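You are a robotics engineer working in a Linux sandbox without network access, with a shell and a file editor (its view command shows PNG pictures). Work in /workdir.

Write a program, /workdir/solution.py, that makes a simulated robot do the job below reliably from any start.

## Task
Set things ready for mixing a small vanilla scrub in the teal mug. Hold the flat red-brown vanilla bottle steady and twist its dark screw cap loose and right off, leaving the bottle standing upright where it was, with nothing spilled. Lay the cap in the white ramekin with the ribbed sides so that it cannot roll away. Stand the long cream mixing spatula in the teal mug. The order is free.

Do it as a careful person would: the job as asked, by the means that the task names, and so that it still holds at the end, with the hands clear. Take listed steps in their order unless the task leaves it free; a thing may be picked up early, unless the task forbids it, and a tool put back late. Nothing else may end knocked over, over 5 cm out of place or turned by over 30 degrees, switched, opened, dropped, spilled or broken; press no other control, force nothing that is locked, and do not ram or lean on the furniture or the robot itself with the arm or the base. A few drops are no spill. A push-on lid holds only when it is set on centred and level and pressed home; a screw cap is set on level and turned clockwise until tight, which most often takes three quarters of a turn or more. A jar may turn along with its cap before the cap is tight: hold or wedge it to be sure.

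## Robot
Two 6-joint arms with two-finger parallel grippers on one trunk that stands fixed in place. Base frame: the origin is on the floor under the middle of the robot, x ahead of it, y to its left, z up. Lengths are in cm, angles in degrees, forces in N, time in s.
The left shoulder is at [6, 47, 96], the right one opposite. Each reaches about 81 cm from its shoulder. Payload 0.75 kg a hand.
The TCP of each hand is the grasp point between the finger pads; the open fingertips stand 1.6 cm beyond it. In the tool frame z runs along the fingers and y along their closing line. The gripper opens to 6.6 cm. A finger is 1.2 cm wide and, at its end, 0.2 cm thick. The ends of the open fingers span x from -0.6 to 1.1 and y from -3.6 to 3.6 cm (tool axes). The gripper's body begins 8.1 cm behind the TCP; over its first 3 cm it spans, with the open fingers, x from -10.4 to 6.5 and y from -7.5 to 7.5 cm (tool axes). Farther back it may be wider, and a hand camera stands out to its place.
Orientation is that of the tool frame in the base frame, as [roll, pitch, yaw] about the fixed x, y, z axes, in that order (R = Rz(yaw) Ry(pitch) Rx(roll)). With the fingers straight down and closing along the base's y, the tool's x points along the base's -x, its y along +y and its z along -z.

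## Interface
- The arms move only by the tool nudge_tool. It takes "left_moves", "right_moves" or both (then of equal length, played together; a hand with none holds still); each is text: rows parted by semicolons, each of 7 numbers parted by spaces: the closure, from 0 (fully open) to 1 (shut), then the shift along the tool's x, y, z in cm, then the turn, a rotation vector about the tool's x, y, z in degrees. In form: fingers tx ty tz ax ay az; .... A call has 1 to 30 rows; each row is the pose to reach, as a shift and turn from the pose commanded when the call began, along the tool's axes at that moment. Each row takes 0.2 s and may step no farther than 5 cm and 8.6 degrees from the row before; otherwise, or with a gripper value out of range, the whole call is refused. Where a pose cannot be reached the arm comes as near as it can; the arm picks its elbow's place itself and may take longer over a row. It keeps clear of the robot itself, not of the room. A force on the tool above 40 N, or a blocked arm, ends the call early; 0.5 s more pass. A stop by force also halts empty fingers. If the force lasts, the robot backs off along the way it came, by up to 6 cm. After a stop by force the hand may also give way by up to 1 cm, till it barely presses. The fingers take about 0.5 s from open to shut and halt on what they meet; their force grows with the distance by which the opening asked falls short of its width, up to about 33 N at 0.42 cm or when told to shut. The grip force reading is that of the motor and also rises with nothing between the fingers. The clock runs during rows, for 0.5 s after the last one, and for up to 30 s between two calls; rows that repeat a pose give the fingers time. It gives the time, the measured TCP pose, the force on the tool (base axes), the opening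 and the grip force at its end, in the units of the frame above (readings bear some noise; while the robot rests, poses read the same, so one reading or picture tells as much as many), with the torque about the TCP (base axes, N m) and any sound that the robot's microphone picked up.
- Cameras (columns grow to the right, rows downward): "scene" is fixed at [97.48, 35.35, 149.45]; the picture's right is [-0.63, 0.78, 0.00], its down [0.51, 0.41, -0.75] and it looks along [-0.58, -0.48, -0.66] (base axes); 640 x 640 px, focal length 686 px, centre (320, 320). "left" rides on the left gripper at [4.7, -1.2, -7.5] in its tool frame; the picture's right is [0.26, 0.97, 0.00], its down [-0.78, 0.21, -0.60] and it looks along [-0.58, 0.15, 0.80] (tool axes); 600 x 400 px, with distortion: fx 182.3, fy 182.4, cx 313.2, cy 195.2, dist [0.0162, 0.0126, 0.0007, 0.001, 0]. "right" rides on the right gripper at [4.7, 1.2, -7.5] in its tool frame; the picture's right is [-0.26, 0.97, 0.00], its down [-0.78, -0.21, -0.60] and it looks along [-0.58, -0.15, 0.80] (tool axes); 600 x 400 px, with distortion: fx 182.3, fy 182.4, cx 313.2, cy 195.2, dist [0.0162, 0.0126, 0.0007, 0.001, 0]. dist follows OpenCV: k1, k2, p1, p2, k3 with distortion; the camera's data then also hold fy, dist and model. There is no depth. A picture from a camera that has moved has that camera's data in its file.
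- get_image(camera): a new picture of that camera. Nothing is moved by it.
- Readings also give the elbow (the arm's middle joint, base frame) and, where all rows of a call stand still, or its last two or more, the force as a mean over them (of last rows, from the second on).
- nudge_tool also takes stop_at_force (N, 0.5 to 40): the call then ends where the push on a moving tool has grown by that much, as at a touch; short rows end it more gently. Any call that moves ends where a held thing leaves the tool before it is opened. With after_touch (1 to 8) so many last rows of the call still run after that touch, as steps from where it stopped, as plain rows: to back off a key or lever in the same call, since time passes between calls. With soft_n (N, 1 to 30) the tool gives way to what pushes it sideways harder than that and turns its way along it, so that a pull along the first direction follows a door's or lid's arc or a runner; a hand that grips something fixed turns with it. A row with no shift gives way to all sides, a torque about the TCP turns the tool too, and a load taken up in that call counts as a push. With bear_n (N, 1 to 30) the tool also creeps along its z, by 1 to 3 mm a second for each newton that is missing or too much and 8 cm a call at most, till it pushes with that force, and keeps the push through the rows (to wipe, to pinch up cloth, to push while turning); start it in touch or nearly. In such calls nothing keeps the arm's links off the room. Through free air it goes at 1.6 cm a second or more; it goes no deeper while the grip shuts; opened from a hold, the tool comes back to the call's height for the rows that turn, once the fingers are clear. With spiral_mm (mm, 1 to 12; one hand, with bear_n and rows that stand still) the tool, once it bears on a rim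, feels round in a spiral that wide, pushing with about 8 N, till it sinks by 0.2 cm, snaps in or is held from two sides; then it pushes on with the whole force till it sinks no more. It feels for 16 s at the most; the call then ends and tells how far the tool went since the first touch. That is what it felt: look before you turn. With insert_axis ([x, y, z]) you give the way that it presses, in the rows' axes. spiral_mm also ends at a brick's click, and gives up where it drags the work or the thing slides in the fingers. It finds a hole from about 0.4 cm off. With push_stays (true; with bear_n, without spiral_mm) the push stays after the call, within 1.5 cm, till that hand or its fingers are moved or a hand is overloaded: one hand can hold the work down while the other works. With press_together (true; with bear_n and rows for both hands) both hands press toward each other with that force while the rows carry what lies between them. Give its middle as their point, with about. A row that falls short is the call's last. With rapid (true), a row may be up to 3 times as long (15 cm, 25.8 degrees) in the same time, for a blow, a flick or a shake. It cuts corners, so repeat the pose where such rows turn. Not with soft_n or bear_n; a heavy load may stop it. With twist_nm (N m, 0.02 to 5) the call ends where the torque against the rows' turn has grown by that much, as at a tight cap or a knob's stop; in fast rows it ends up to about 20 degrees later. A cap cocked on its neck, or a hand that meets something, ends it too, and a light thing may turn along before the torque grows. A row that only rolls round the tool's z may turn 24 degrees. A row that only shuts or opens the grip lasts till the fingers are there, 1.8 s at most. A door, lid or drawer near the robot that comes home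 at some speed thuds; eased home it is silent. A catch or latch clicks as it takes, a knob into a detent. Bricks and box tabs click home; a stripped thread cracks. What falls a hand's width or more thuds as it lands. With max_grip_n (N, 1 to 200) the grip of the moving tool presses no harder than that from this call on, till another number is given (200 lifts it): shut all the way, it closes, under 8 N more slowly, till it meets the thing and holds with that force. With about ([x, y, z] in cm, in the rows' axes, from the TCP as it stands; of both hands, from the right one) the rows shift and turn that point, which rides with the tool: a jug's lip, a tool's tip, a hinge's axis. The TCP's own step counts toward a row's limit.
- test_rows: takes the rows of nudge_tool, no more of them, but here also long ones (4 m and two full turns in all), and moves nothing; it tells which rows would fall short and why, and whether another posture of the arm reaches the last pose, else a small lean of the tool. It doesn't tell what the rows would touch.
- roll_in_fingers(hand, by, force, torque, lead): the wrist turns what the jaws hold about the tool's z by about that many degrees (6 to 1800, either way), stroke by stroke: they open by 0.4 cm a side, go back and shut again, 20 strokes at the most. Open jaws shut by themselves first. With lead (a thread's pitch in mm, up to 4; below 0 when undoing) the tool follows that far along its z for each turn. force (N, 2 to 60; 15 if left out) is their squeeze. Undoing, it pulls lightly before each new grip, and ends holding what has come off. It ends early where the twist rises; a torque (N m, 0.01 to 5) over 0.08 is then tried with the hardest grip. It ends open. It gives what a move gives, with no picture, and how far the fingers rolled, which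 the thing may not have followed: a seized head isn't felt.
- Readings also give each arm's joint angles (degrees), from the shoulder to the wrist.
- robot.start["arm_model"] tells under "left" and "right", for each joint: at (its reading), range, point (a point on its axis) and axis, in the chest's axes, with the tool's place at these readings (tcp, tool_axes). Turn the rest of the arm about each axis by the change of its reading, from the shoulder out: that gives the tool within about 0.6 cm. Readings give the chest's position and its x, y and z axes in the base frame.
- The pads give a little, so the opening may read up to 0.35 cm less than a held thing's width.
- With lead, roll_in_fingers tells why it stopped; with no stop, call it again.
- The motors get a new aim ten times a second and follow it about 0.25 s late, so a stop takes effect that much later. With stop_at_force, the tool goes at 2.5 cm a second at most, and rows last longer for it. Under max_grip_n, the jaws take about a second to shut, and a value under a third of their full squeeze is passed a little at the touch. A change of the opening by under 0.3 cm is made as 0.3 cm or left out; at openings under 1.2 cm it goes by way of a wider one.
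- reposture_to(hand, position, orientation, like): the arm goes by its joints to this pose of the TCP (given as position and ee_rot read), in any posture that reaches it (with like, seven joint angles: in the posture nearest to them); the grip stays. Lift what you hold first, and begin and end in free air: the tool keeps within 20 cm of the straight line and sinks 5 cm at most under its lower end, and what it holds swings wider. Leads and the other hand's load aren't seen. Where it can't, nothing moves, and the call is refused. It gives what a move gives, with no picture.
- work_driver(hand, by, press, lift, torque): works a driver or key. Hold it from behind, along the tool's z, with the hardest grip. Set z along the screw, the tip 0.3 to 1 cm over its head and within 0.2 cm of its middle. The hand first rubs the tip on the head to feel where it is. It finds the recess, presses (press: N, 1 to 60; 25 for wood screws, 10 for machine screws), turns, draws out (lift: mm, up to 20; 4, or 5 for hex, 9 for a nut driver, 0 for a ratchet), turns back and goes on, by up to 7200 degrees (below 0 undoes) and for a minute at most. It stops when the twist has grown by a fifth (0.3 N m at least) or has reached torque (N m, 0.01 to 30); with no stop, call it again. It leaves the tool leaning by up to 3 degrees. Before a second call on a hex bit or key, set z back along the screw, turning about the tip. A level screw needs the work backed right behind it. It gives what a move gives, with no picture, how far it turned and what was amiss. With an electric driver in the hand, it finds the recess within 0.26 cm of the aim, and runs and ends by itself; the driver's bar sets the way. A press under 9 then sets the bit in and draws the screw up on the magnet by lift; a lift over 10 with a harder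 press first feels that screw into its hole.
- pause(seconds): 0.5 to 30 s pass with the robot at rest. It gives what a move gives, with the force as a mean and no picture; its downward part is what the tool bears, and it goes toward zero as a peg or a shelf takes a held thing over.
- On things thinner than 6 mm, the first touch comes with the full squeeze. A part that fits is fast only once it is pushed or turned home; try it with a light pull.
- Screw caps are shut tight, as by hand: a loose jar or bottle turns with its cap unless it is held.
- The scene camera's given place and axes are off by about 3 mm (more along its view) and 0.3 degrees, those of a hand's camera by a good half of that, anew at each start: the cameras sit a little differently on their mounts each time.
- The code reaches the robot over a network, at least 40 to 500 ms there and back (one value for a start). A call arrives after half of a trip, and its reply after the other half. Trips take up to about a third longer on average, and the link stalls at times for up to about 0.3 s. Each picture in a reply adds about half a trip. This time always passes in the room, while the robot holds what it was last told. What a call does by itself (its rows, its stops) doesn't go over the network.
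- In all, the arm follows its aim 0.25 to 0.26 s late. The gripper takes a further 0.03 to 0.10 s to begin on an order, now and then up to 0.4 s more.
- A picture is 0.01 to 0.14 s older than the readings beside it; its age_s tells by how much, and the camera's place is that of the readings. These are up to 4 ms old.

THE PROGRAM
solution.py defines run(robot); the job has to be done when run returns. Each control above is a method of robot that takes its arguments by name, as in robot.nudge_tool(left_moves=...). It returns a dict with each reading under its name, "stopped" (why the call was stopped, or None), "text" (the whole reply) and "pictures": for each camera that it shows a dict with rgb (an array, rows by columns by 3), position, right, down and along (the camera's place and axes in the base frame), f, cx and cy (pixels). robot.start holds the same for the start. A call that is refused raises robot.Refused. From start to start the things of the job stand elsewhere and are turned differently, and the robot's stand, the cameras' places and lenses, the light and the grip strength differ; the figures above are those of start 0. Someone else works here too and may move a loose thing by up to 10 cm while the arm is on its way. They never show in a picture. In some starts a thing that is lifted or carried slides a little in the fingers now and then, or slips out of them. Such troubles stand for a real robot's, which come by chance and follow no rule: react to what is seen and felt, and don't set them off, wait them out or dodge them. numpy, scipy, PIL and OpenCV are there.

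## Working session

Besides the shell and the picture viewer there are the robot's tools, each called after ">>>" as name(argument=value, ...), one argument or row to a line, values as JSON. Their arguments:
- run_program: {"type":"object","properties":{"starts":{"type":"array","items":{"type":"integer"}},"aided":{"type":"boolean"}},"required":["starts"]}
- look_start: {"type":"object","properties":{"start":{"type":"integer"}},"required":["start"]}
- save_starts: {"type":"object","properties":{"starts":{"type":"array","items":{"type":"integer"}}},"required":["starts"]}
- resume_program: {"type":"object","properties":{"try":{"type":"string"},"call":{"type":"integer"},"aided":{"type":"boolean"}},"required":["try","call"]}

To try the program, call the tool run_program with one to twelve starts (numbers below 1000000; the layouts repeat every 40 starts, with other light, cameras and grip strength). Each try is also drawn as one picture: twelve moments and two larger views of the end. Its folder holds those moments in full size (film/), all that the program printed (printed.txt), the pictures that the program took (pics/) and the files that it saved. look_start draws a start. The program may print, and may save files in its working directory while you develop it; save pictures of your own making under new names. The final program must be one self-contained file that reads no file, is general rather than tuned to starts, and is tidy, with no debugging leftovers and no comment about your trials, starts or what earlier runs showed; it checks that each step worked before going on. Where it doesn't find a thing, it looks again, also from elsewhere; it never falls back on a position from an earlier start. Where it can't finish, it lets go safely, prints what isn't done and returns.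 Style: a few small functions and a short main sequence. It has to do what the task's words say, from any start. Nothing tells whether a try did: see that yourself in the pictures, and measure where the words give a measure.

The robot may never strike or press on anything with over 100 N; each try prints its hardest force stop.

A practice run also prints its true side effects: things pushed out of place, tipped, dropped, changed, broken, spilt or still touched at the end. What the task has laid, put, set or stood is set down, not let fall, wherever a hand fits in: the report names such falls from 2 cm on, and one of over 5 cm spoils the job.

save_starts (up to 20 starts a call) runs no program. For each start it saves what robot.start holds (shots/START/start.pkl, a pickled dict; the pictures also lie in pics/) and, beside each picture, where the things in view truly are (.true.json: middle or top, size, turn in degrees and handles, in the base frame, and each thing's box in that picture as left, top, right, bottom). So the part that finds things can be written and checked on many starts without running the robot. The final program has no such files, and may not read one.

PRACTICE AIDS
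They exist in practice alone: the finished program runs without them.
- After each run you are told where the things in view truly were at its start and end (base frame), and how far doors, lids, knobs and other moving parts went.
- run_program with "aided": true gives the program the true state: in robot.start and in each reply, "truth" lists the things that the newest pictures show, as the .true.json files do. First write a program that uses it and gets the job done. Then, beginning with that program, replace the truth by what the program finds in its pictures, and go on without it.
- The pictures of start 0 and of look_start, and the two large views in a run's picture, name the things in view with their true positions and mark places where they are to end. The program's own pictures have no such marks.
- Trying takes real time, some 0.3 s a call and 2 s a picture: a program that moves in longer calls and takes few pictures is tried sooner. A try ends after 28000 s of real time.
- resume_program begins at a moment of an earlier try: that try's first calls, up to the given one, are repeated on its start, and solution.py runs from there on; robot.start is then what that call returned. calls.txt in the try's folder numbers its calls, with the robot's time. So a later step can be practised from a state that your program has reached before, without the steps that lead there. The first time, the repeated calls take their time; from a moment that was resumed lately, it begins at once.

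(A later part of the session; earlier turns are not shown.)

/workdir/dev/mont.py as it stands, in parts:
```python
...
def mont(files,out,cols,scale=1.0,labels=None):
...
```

```bash
cd /workdir && sed -n '100,145p' runs/036_start211/calls.txt | tr '\n' ';'; ls runs/036_start211/pics | grep png | tr '\n' ' '; ls runs/036_start211/film; cat dev/mont.py; cat runs/036_start211/printed.txt
```

```text
100 202.5 s nudge_tool;101 204.0 s nudge_tool;102 205.5 s nudge_tool;103 206.8 s nudge_tool;104 208.3 s nudge_tool;105 209.5 s nudge_tool;106 210.6 s nudge_tool;107 212.6 s nudge_tool;108 216.8 s nudge_tool;109 218.2 s reposture_to;110 222.2 s nudge_tool;111 223.2 s reposture_to;112 253.8 s nudge_tool;113 255.1 s reposture_to;114 256.6 s nudge_tool;115 258.1 s nudge_tool;116 259.4 s nudge_tool;117 260.6 s nudge_tool;118 261.7 s nudge_tool;119 262.6 s nudge_tool;120 264.6 s nudge_tool;121 268.9 s nudge_tool;122 270.0 s reposture_to;123 300.9 s nudge_tool;124 304.9 s nudge_tool;125 306.3 s reposture_to;126 312.1 s nudge_tool;127 313.1 s reposture_to;128 313.3 s get_image;129 313.9 s get_image;130 315.7 s nudge_tool;131 316.1 s get_image;132 317.9 s nudge_tool;133 319.1 s nudge_tool;134 319.3 s get_image;135 321.3 s nudge_tool;136 322.9 s nudge_tool;137 325.9 s nudge_tool;138 362.6 s nudge_tool;139 364.8 s nudge_tool;140 366.2 s reposture_to;141 369.2 s nudge_tool;142 370.1 s reposture_to;143 370.4 s get_image;144 370.7 s get_image;145 372.2 s nudge_tool;000_left.png 000_right.png 000_scene.png 006_scene.png 010_left.png 013_left.png 017_left.png 018_scene.png 024_right.png 027_right.png 031_right.png 032_scene.png 043_scene.png 044_left.png 046_left.png 048_left.png 064_right.png 066_right.png 068_right.png 114_left.png 116_left.png 155_scene.png 156_right.png 158_right.png 161_right.png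 171_scene.png 172_right.png 175_scene.png 176_right.png 178_scene.png 179_right.png 189_scene.png 192_scene.png 193_left.png 196_scene.png 197_left.png 200_scene.png 201_left.png 202_scene.png 207_scene.png 208_right.png 211_scene.png 212_right.png 215_scene.png 216_right.png 217_scene.png 223_scene.png 224_left.png 226_left.png 228_left.png 233_scene.png 234_left.png 235_right.png 239_scene.png 240_left.png 241_right.png 242_scene.png 243_left.png 245_scene.png 246_left.png 248_scene.png 249_left.png 255_left.png 258_scene.png 259_scene.png 00_0s.png
01_28s.png
02_75s.png
03_107s.png
04_154s.png
05_218s.png
06_313s.png
07_401s.png
08_431s.png
09_476s.png
10_482s.png
11_499s.png
import cv2,sys,numpy as np
def mont(files,out,cols,scale=1.0,labels=None):
    ims=[]
    for i,f in enumerate(files):
        im=cv2.imread(f) if isinstance(f,str) else f.copy()
        if scale!=1: im=cv2.resize(im,None,fx=scale,fy=scale,interpolation=cv2.INTER_AREA if scale<1 else cv2.INTER_CUBIC)
        l=labels[i] if labels else (f[-24:] if isinstance(f,str) else '')
        cv2.putText(im,str(l),(4,16),cv2.FONT_HERSHEY_SIMPLEX,0.5,(0,0,255),1,cv2.LINE_AA)
        ims.append(im)
    h=max(i.shape[0] for i in ims);w=max(i.shape[1] for i in ims)
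    rows=(len(ims)+cols-1)//cols
    M=np.zeros((rows*h,cols*w,3),np.uint8)
    for i,im in enumerate(ims):
        M[i//cols*h:i//cols*h+im.shape[0],i%cols*w:i%cols*w+im.shape[1]]=im
    cv2.imwrite(out,M)
if __name__=='__main__':
    mont(sys.argv[4:],sys.argv[1],int(sys.argv[2]),float(sys.argv[3]))
Trouble: the right arm was stopped: stopped in row 4 (right hand): the held thing left the tool; the commanded pose is now the measured one
Done: the cap is in the ramekin.
Done: the spatula is in the mug.
```

```bash
cd /workdir/runs/036_start211/pics && python /workdir/dev/mont.py /workdir/dev/z.png 4 0.7 155_scene.png 156_right.png 161_right.png 171_scene.png 179_right.png 189_scene.png 192_scene.png 193_left.png 200_scene.png 202_scene.png 207_scene.png 208_right.png; sed -n '145,200p' ../calls.txt | tr '\n' ';'
```

```text
145 372.2 s nudge_tool;146 373.3 s nudge_tool;147 373.6 s get_image;148 373.9 s get_image;149 376.3 s nudge_tool;150 376.6 s get_image;151 377.0 s get_image;152 379.6 s nudge_tool;153 380.6 s nudge_tool;154 381.7 s nudge_tool;155 382.8 s nudge_tool;156 384.1 s nudge_tool;157 386.0 s nudge_tool;158 387.2 s nudge_tool;159 392.4 s nudge_tool;160 393.3 s reposture_to;161 393.6 s get_image;162 399.6 s nudge_tool;163 400.5 s reposture_to;164 400.8 s get_image;165 401.3 s get_image;166 404.2 s nudge_tool;167 405.1 s reposture_to;168 405.4 s get_image;169 405.9 s get_image;170 409.1 s nudge_tool;171 410.1 s reposture_to;172 410.3 s get_image;173 410.8 s get_image;174 411.5 s get_image;175 416.2 s nudge_tool;176 417.1 s reposture_to;177 421.3 s nudge_tool;178 422.2 s reposture_to;179 422.5 s get_image;180 423.1 s get_image;181 425.2 s nudge_tool;182 426.4 s reposture_to;183 426.7 s get_image;184 427.2 s get_image;185 429.7 s nudge_tool;186 430.7 s reposture_to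;187 430.9 s get_image;188 431.5 s get_image;189 432.0 s get_image;190 434.7 s nudge_tool;191 435.7 s reposture_to;192 443.4 s nudge_tool;193 447.4 s nudge_tool;194 448.4 s reposture_to;195 448.6 s get_image;196 449.0 s get_image;197 450.9 s nudge_tool;198 451.1 s get_image;199 453.0 s nudge_tool;200 453.2 s get_image;
```

View /workdir/dev/z.png

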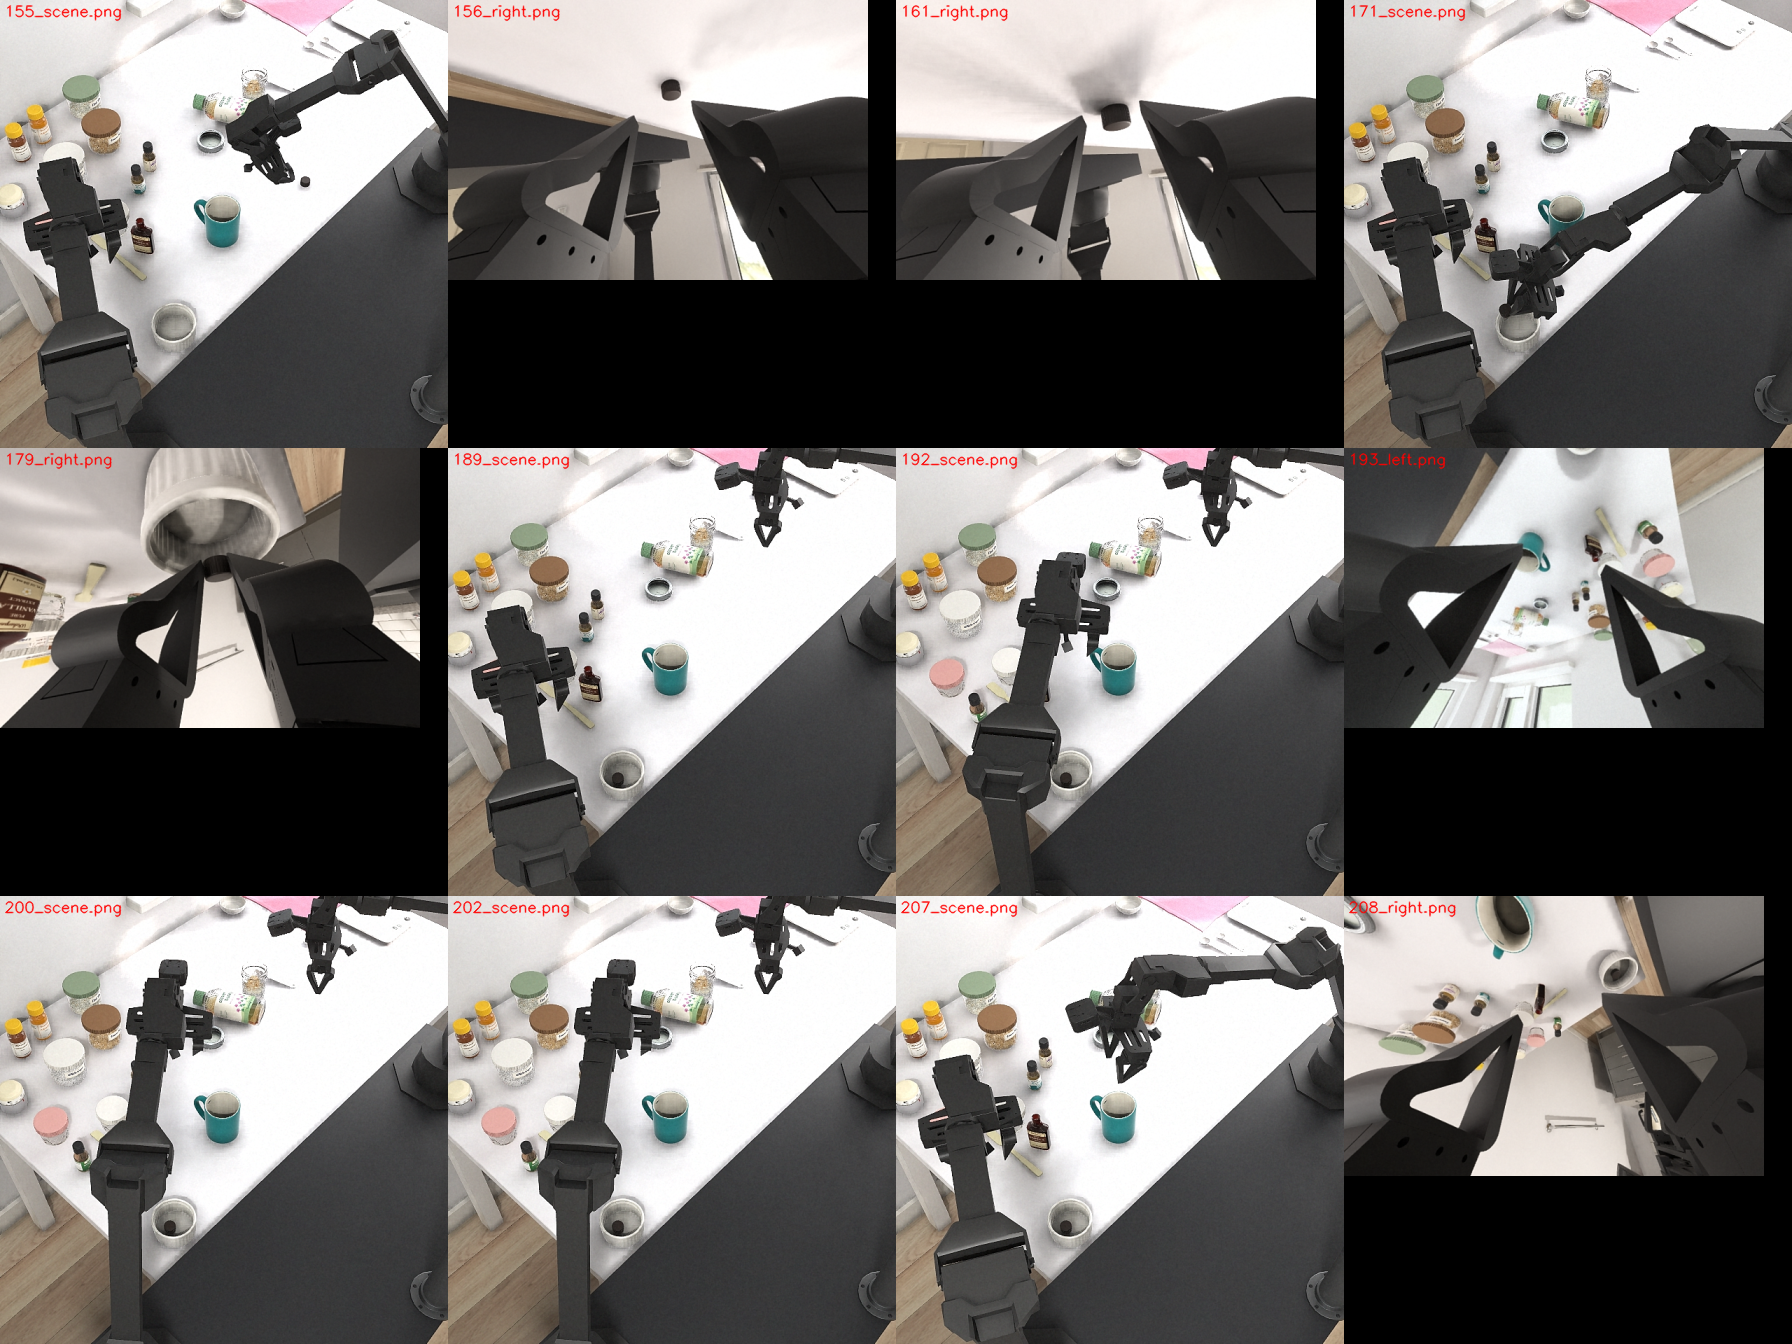

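>>> run_program(
  starts=[205,206,208,209,212,213,214,215],
)

```text
start 205: the program ran to its end; ended at 377 s after 240 calls; force stops 0; side effects: none; picture: runs/037_start205/film.png
truly, at the start (base frame, cm): vanilla extract bottle middle [57.1, 10.2, 81.1], turned 46.0 degrees; vanilla cap middle [57.1, 10.2, 85.8], turned 46.0 degrees; table ramekin top [32.9, 5.2, 76.8], turned 24.0 degrees; mixing spatula middle [46.5, 8.1, 76.2], turned 129.0 degrees; mug middle [58.5, -22.5, 80.7], turned -16.0 degrees; lid middle [48.8, 24.1, 83.4], turned -25.0 degrees; eucalyptus oil bottle middle [48.8, 24.1, 80.0], turned -25.0 degrees; ramekin middle [32.9, 5.2, 78.3], turned 24.0 degrees; gift jar lid middle [57.6, 31.5, 81.1], turned -5.0 degrees; gift jar lid middle [60.5, 18.1, 81.1], turned -45.0 degrees; small gift jar middle [57.6, 31.5, 78.8], turned -5.0 degrees; small gift jar middle [60.5, 18.1, 78.8], turned -45.0 degrees; lid middle [71.8, 13.1, 83.4], turned -60.0 degrees; tea tree oil bottle middle [71.8, 13.1, 80.0], turned -60.0 degrees; dial middle [67.2, 42.5, 80.8], turned to 0.0 degrees (shut 0.0, open 355.0)
truly, at the end (base frame, cm): vanilla extract bottle middle [57.0, 9.9, 81.1], turned 45.0 degrees; vanilla cap middle [32.7, 5.9, 77.5], turned 81.0 degrees; table ramekin top [32.9, 5.2, 76.8], turned 24.0 degrees; mixing spatula middle [57.6, -20.1, 83.9], turned -112.0 degrees; mug middle [58.5, -22.5, 80.7], turned -16.0 degrees; lid middle [48.8, 24.1, 83.4], turned -25.0 degrees; eucalyptus oil bottle middle [48.8, 24.1, 80.0], turned -25.0 degrees; gift jar lid middle [57.6, 31.5, 81.1], turned -5.0 degrees; small gift jar middle [57.6, 31.5, 78.8], turned -5.0 degrees; ramekin middle [32.9, 5.2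, 78.3], turned 24.0 degrees; gift jar lid middle [60.5, 18.1, 81.1], turned -45.0 degrees; small gift jar middle [60.5, 18.1, 78.8], turned -45.0 degrees
truly, parts that move: dial turns from 0 (shut) to 355 (open) degrees: 0 at the start, 0 to 0 on the way, 0 at the end
Done: the cap is in the ramekin.
Done: the spatula is in the mug.

start 206: the program ran to its end; ended at 253 s after 159 calls; force stops 0; side effects: none; picture: runs/037_start206/film.png
truly, at the start (base frame, cm): vanilla extract bottle middle [39.7, 0.3, 81.1], turned -85.0 degrees; vanilla cap middle [39.7, 0.3, 85.8], turned -85.0 degrees; table ramekin top [40.1, 15.0, 76.8], turned 29.0 degrees; mixing spatula middle [48.7, 5.0, 76.2], turned 0.0 degrees; mug middle [43.8, -9.2, 80.7], turned 170.0 degrees; ramekin middle [40.1, 15.0, 78.3], turned 29.0 degrees; lid middle [51.5, 12.5, 83.4], turned -70.0 degrees; eucalyptus oil bottle middle [51.5, 12.5, 80.0], turned -70.0 degrees; lid middle [60.0, -11.5, 83.4], turned -105.0 degrees; gift jar lid middle [55.5, 0.0, 81.1], turned -90.0 degrees; lid middle [63.5, -18.5, 83.4], turned -80.0 degrees; tea tree oil bottle middle [60.0, -11.5, 80.0], turned -105.0 degrees; small gift jar middle [55.5, 0.0, 78.8], turned -90.0 degrees; lavender oil bottle middle [63.5, -18.5, 80.0], turned -80.0 degrees; gift jar lid middle [63.0, 11.5, 81.1], turned -50.0 degrees; metal screw band middle [58.5, -35.1, 76.8], turned -60.0 degrees
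truly, at the end (base frame, cm): vanilla extract bottle middle [39.9, 0.8, 81.1], turned -84.0 degrees; vanilla cap middle [40.4, 15.4, 77.5], turned -73.0 degrees; table ramekin top [40.1, 15.0, 76.8], turned 29.0 degrees; mixing spatula middle [46.1, -11.4, 83.9], turned 105.0 degrees; mug middle [43.8, -9.2, 80.7], turned 170.0 degrees; ramekin middle [40.1, 15.0, 78.3], turned 29.0 degrees; lid middle [51.5, 12.5, 83.4], turned -70.0 degrees; eucalyptus oil bottle middle [51.5, 12.5, 80.0], turned -70.0 degrees; metal screw band middle [58.5, -35.1, 76.8], turned -60.0 degrees; flat metal lid middle [58.5, -35.2, 76.1], turned -76.0 degrees; lid middle [63.5, -18.5, 83.4], turned -80.0 degrees; lid middle [60.0, -11.5, 83.4], turned -105.0 degrees; honey bottle middle [61.6, -45.9, 78.8], turned -66.0 degrees; lavender oil bottle middle [63.5, -18.5, 80.0], turned -80.0 degrees; tea tree oil bottle middle [60.0, -11.5, 80.0], turned -105.0 degrees; gift jar lid middle [63.0, 11.5, 81.1], turned -50.0 degrees
Done: the cap is in the ramekin.
Done: the spatula is in the mug.

start 208: the program ran to its end; ended at 344 s after 218 calls; force stops 0; side effects: none; picture: runs/037_start208/film.png
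truly, at the start (base frame, cm): vanilla extract bottle middle [44.2, -0.9, 81.1], turned -85.0 degrees; vanilla cap middle [44.2, -0.9, 85.8], turned -85.0 degrees; table ramekin top [28.0, 5.9, 76.8], turned -123.0 degrees; mixing spatula middle [41.6, 11.9, 76.2], turned -59.0 degrees; mug middle [40.5, -11.2, 80.7], turned 150.0 degrees; ramekin middle [28.0, 5.9, 78.3], turned -123.0 degrees; lid middle [51.5, 12.5, 83.4], turned -70.0 degrees; eucalyptus oil bottle middle [51.5, 12.5, 80.0], turned -70.0 degrees; lid middle [60.0, -11.5, 83.4], turned -105.0 degrees; gift jar lid middle [55.5, 0.0, 81.1], turned -90.0 degrees; small gift jar middle [55.5, 0.0, 78.8], turned -90.0 degrees; tea tree oil bottle middle [60.0, -11.5, 80.0], turned -105.0 degrees; lid middle [63.5, -18.5, 83.4], turned -80.0 degrees; gift jar lid middle [63.0, 11.5, 81.1], turned -50.0 degrees; lavender oil bottle middle [63.5, -18.5, 80.0], turned -80.0 degrees; small gift jar middle [63.0, 11.5, 78.8], turned -50.0 degrees
truly, at the end (base frame, cm): vanilla extract bottle middle [44.2, -1.1, 81.1], turned -86.0 degrees; vanilla cap middle [28.4, 5.9, 77.5], turned 115.0 degrees; table ramekin top [28.1, 5.9, 76.8], turned -122.0 degrees; mixing spatula middle [43.7, -13.2, 83.9], turned 143.0 degrees; mug middle [40.5, -11.2, 80.7], turned 150.0 degrees; lid middle [51.5, 12.5, 83.4], turned -70.0 degrees; eucalyptus oil bottle middle [51.5, 12.5, 80.0], turned -70.0 degrees; ramekin middle [28.1, 5.9, 78.3], turned -122.0 degrees; metal screw band middle [58.5, -35.2, 76.8], turned -60.0 degrees; lid middle [63.5, -18.5, 83.4], turned -80.0 degrees; flat metal lid middle [58.5, -35.2, 76.1], turned -76.0 degrees; lid middle [60.0, -11.5, 83.4], turned -105.0 degrees; honey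 bottle middle [61.6, -45.9, 78.8], turned -66.0 degrees; lavender oil bottle middle [63.5, -18.5, 80.0], turned -80.0 degrees; tea tree oil bottle middle [60.0, -11.5, 80.0], turned -105.0 degrees; gift jar lid middle [63.0, 11.5, 81.1], turned -50.0 degrees
truly, parts that move: dial turns from 0 (shut) to 355 (open) degrees: 0 at the start, 0 to 0 on the way, 0 at the end
Done: the cap is in the ramekin.
Done: the spatula is in the mug.

start 209: the program ran to its end; ended at 384 s after 206 calls; force stops 0; side effects: none; picture: runs/037_start209/film.png
truly, at the start (base frame, cm): vanilla extract bottle middle [57.1, 7.0, 81.1], turned -9.0 degrees; vanilla cap middle [57.1, 7.0, 85.8], turned -9.0 degrees; table ramekin top [42.8, 1.5, 76.8], turned 105.0 degrees; mixing spatula middle [52.1, 16.8, 76.2], turned 45.0 degrees; mug middle [52.5, -16.7, 80.7], turned 180.0 degrees; ramekin middle [42.8, 1.5, 78.3], turned 105.0 degrees; lid middle [48.8, 24.0, 83.4], turned -25.0 degrees; eucalyptus oil bottle middle [48.8, 24.0, 80.0], turned -25.0 degrees; gift jar lid middle [60.5, 18.0, 81.1], turned -45.0 degrees; gift jar lid middle [57.6, 31.5, 81.1], turned -5.0 degrees; small gift jar middle [60.5, 18.0, 78.8], turned -45.0 degrees; small gift jar middle [57.6, 31.5, 78.8], turned -5.0 degrees
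truly, at the end (base frame, cm): vanilla extract bottle middle [57.1, 7.0, 81.1], turned -12.0 degrees; vanilla cap middle [43.3, 1.9, 77.5], turned -51.0 degrees; table ramekin top [42.9, 1.6, 76.8], turned 105.0 degrees; mixing spatula middle [53.4, -14.9, 83.9], turned -64.0 degrees; mug middle [52.5, -16.7, 80.7], turned 180.0 degrees; lid middle [48.8, 24.0, 83.4], turned -25.0 degrees; eucalyptus oil bottle middle [48.8, 24.0, 80.0], turned -25.0 degrees; gift jar lid middle [57.6, 31.5, 81.1], turned -5.0 degrees; small gift jar middle [57.6, 31.5, 78.8], turned -5.0 degrees; gift jar lid middle [60.5, 18.0, 81.1], turned -45.0 degrees; small gift jar middle [60.5, 18.0, 78.8], turned -45.0 degrees; ramekin middle [42.9, 1.6, 78.3], turned 105.0 degrees
truly, parts that move: dial turns from 0 (shut) to 355 (open) degrees: 0 at the start, 0 to 0 on the way, 0 at the end
Done: the cap is in the ramekin.
Done: the spatula is in the mug.

start 212: the program ran to its end; ended at 456 s after 244 calls; force stops 0; side effects: none; picture: runs/037_start212/film.png
truly, at the start (base frame, cm): vanilla extract bottle middle [61.3, -2.9, 81.1], turned -153.0 degrees; vanilla cap middle [61.3, -2.9, 85.8], turned -153.0 degrees; table ramekin top [45.5, -8.1, 76.8], turned -66.0 degrees; mixing spatula middle [50.2, 5.7, 76.2], turned -9.0 degrees; mug middle [73.1, -16.9, 80.7], turned 80.0 degrees; lid middle [55.9, 17.0, 83.4], turned -25.0 degrees; ramekin middle [45.5, -8.1, 78.3], turned -66.0 degrees; eucalyptus oil bottle middle [55.9, 17.0, 80.0], turned -25.0 degrees
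truly, at the end (base frame, cm): vanilla extract bottle middle [61.6, -3.0, 81.1], turned -147.0 degrees; vanilla cap middle [47.6, -9.4, 77.5], turned 6.0 degrees; table ramekin top [45.5, -8.0, 76.8], turned -67.0 degrees; mixing spatula middle [70.8, -18.6, 83.9], turned 0.0 degrees; mug middle [73.1, -16.9, 80.7], turned 80.0 degrees; lid middle [55.9, 17.0, 83.4], turned -25.0 degrees; eucalyptus oil bottle middle [55.9, 17.0, 80.0], turned -25.0 degrees; ramekin middle [45.5, -8.0, 78.3], turned -67.0 degrees; gift jar lid middle [64.7, 24.4, 81.1], turned -5.0 degrees; small gift jar middle [64.7, 24.4, 78.8], turned -5.0 degrees
Done: the cap is in the ramekin.
Done: the spatula is in the mug.

start 213: the program ran to its end; ended at 257 s after 170 calls; force stops 0; side effects: none; picture: runs/037_start213/film.png
truly, at the start (base frame, cm): vanilla extract bottle middle [43.7, -2.7, 81.1], turned -63.0 degrees; vanilla cap middle [43.7, -2.7, 85.8], turned -63.0 degrees; table ramekin top [33.0, 5.9, 76.8], turned -162.0 degrees; mixing spatula middle [46.2, 8.1, 76.2], turned 142.0 degrees; mug middle [57.8, -4.8, 80.7], turned 8.0 degrees; ramekin middle [33.0, 5.9, 78.3], turned -162.0 degrees; lid middle [48.8, 24.0, 83.4], turned -25.0 degrees; eucalyptus oil bottle middle [48.8, 24.0, 80.0], turned -25.0 degrees; gift jar lid middle [60.5, 18.0, 81.1], turned -45.0 degrees
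truly, at the end (base frame, cm): vanilla extract bottle middle [43.8, -2.2, 81.1], turned -63.0 degrees; vanilla cap middle [32.6, 7.3, 77.5], turned 133.0 degrees; table ramekin top [32.8, 5.9, 76.8], turned -163.0 degrees; mixing spatula middle [57.1, -6.7, 83.9], turned 122.0 degrees; mug middle [57.8, -4.8, 80.7], turned 8.0 degrees; lid middle [48.8, 24.0, 83.4], turned -25.0 degrees; eucalyptus oil bottle middle [48.8, 24.0, 80.0], turned -25.0 degrees; gift jar lid middle [57.6, 31.5, 81.1], turned -5.0 degrees; small gift jar middle [57.6, 31.5, 78.8], turned -5.0 degrees; ramekin middle [32.8, 5.9, 78.3], turned -163.0 degrees; gift jar lid middle [60.5, 18.0, 81.1], turned -45.0 degrees; small gift jar middle [60.5, 18.0, 78.8], turned -45.0 degrees; dial middle [67.2, 42.4, 80.8], turned to 0.0 degrees (shut 0.0, open 355.0)
truly, parts that move: dial turns from 0 (shut) to 355 (open) degrees: 0 at the start, 0 to 0 on the way, 0 at the end
Done: the cap is in the ramekin.
Done: the spatula is in the mug.

start 214: the program ran to its end; ended at 267 s after 179 calls; force stops 0; side effects: none; picture: runs/037_start214/film.png
truly, at the start (base frame, cm): vanilla extract bottle middle [42.2, 4.2, 81.1], turned -103.0 degrees; vanilla cap middle [42.2, 4.2, 85.8], turned -103.0 degrees; table ramekin top [33.1, 12.7, 76.8], turned 33.0 degrees; mixing spatula middle [51.0, 10.1, 76.2], turned 119.0 degrees; mug middle [58.8, -13.8, 80.7], turned -59.0 degrees; ramekin middle [33.1, 12.7, 78.3], turned 33.0 degrees; lid middle [48.8, 24.0, 83.4], turned -25.0 degrees; eucalyptus oil bottle middle [48.8, 24.0, 80.0], turned -25.0 degrees; gift jar lid middle [60.5, 18.0, 81.1], turned -45.0 degrees
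truly, at the end (base frame, cm): vanilla extract bottle middle [42.0, 4.5, 81.1], turned -103.0 degrees; vanilla cap middle [33.8, 12.3, 77.5], turned 159.0 degrees; table ramekin top [33.1, 12.7, 76.8], turned 33.0 degrees; mixing spatula middle [56.5, -13.8, 83.9], turned 55.0 degrees; mug middle [58.8, -13.8, 80.7], turned -59.0 degrees; lid middle [48.8, 24.0, 83.4], turned -25.0 degrees; eucalyptus oil bottle middle [48.8, 24.0, 80.0], turned -25.0 degrees; ramekin middle [33.1, 12.7, 78.3], turned 33.0 degrees; gift jar lid middle [57.6, 31.5, 81.1], turned -5.0 degrees; small gift jar middle [57.6, 31.5, 78.8], turned -5.0 degrees; gift jar lid middle [60.5, 18.0, 81.1], turned -45.0 degrees; small gift jar middle [60.5, 18.0, 78.8], turned -45.0 degrees
truly, parts that move: dial turns from 0 (shut) to 355 (open) degrees: 0 at the start, 0 to 0 on the way, 0 at the end
Done: the cap is in the ramekin.
Done: the spatula is in the mug.

start 215: the program ran to its end; ended at 290 s after 190 calls; force stops 0; side effects: none; picture: runs/037_start215/film.png
truly, at the start (base frame, cm): vanilla extract bottle middle [52.3, 3.3, 81.1], turned -31.0 degrees; vanilla cap middle [52.3, 3.3, 85.8], turned -31.0 degrees; table ramekin top [37.7, 11.8, 76.8], turned -96.0 degrees; mixing spatula middle [51.1, 13.2, 76.2], turned -51.0 degrees; mug middle [56.0, -16.0, 80.7], turned -165.0 degrees; ramekin middle [37.7, 11.8, 78.3], turned -96.0 degrees; lid middle [48.8, 24.0, 83.4], turned -25.0 degrees; eucalyptus oil bottle middle [48.8, 24.0, 80.0], turned -25.0 degrees; gift jar lid middle [60.5, 18.0, 81.1], turned -45.0 degrees; gift jar lid middle [57.6, 31.5, 81.1], turned -5.0 degrees; small gift jar middle [60.5, 18.0, 78.8], turned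 -45.0 degrees; small gift jar middle [57.6, 31.5, 78.8], turned -5.0 degrees
truly, at the end (base frame, cm): vanilla extract bottle middle [52.3, 3.7, 81.1], turned -30.0 degrees; vanilla cap middle [37.5, 12.0, 77.5], turned -3.0 degrees; table ramekin top [37.7, 11.8, 76.8], turned -96.0 degrees; mixing spatula middle [58.7, -13.9, 83.9], turned -126.0 degrees; mug middle [56.0, -16.0, 80.7], turned -165.0 degrees; lid middle [48.8, 24.0, 83.4], turned -25.0 degrees; eucalyptus oil bottle middle [48.8, 24.0, 80.0], turned -25.0 degrees; ramekin middle [37.7, 11.8, 78.3], turned -96.0 degrees; gift jar lid middle [57.6, 31.5, 81.1], turned -5.0 degrees; small gift jar middle [57.6, 31.5, 78.8], turned -5.0 degrees; gift jar lid middle [60.5, 18.0, 81.1], turned -45.0 degrees; small gift jar middle [60.5, 18.0, 78.8], turned -45.0 degrees
truly, parts that move: dial turns from 0 (shut) to 355 (open) degrees: 0 at the start, 0 to 0 on the way, 0 at the end
Done: the cap is in the ramekin.
Done: the spatula is in the mug.
```

```bash
cd /workdir && cmp solution.py runs/037_start215/solution.py && cp solution.py final_v1.py && python - <<'P'
import glob,cv2,sys
sys.path.insert(0,'dev')
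from mont import mont
ims=[];lab=[]
for r in sorted(glob.glob('runs/03[67]_*')):
    im=cv2.imread(r+'/film.png')
    if im is None: continue
    ims.append(im[600:,120:520]);lab.append(r[-3:])
mont(ims,'dev/z.png',4,1,lab)
print(lab)
P
```

```text
['200', '201', '202', '203', '204', '207', '210', '211', '205', '206', '208', '209', '212', '213', '214', '215'][ WARN:0@0.152] global loadsave.cpp:275 findDecoder imread_('runs/036_start205/film.png'): can't open/read file: check file path/integrity
[ WARN:0@0.153] global loadsave.cpp:275 findDecoder imread_('runs/036_start206/film.png'): can't open/read file: check file path/integrity
[ WARN:0@0.179] global loadsave.cpp:275 findDecoder imread_('runs/036_start208/film.png'): can't open/read file: check file path/integrity
[ WARN:0@0.180] global loadsave.cpp:275 findDecoder imread_('runs/036_start209/film.png'): can't open/read file: check file path/integrity
```

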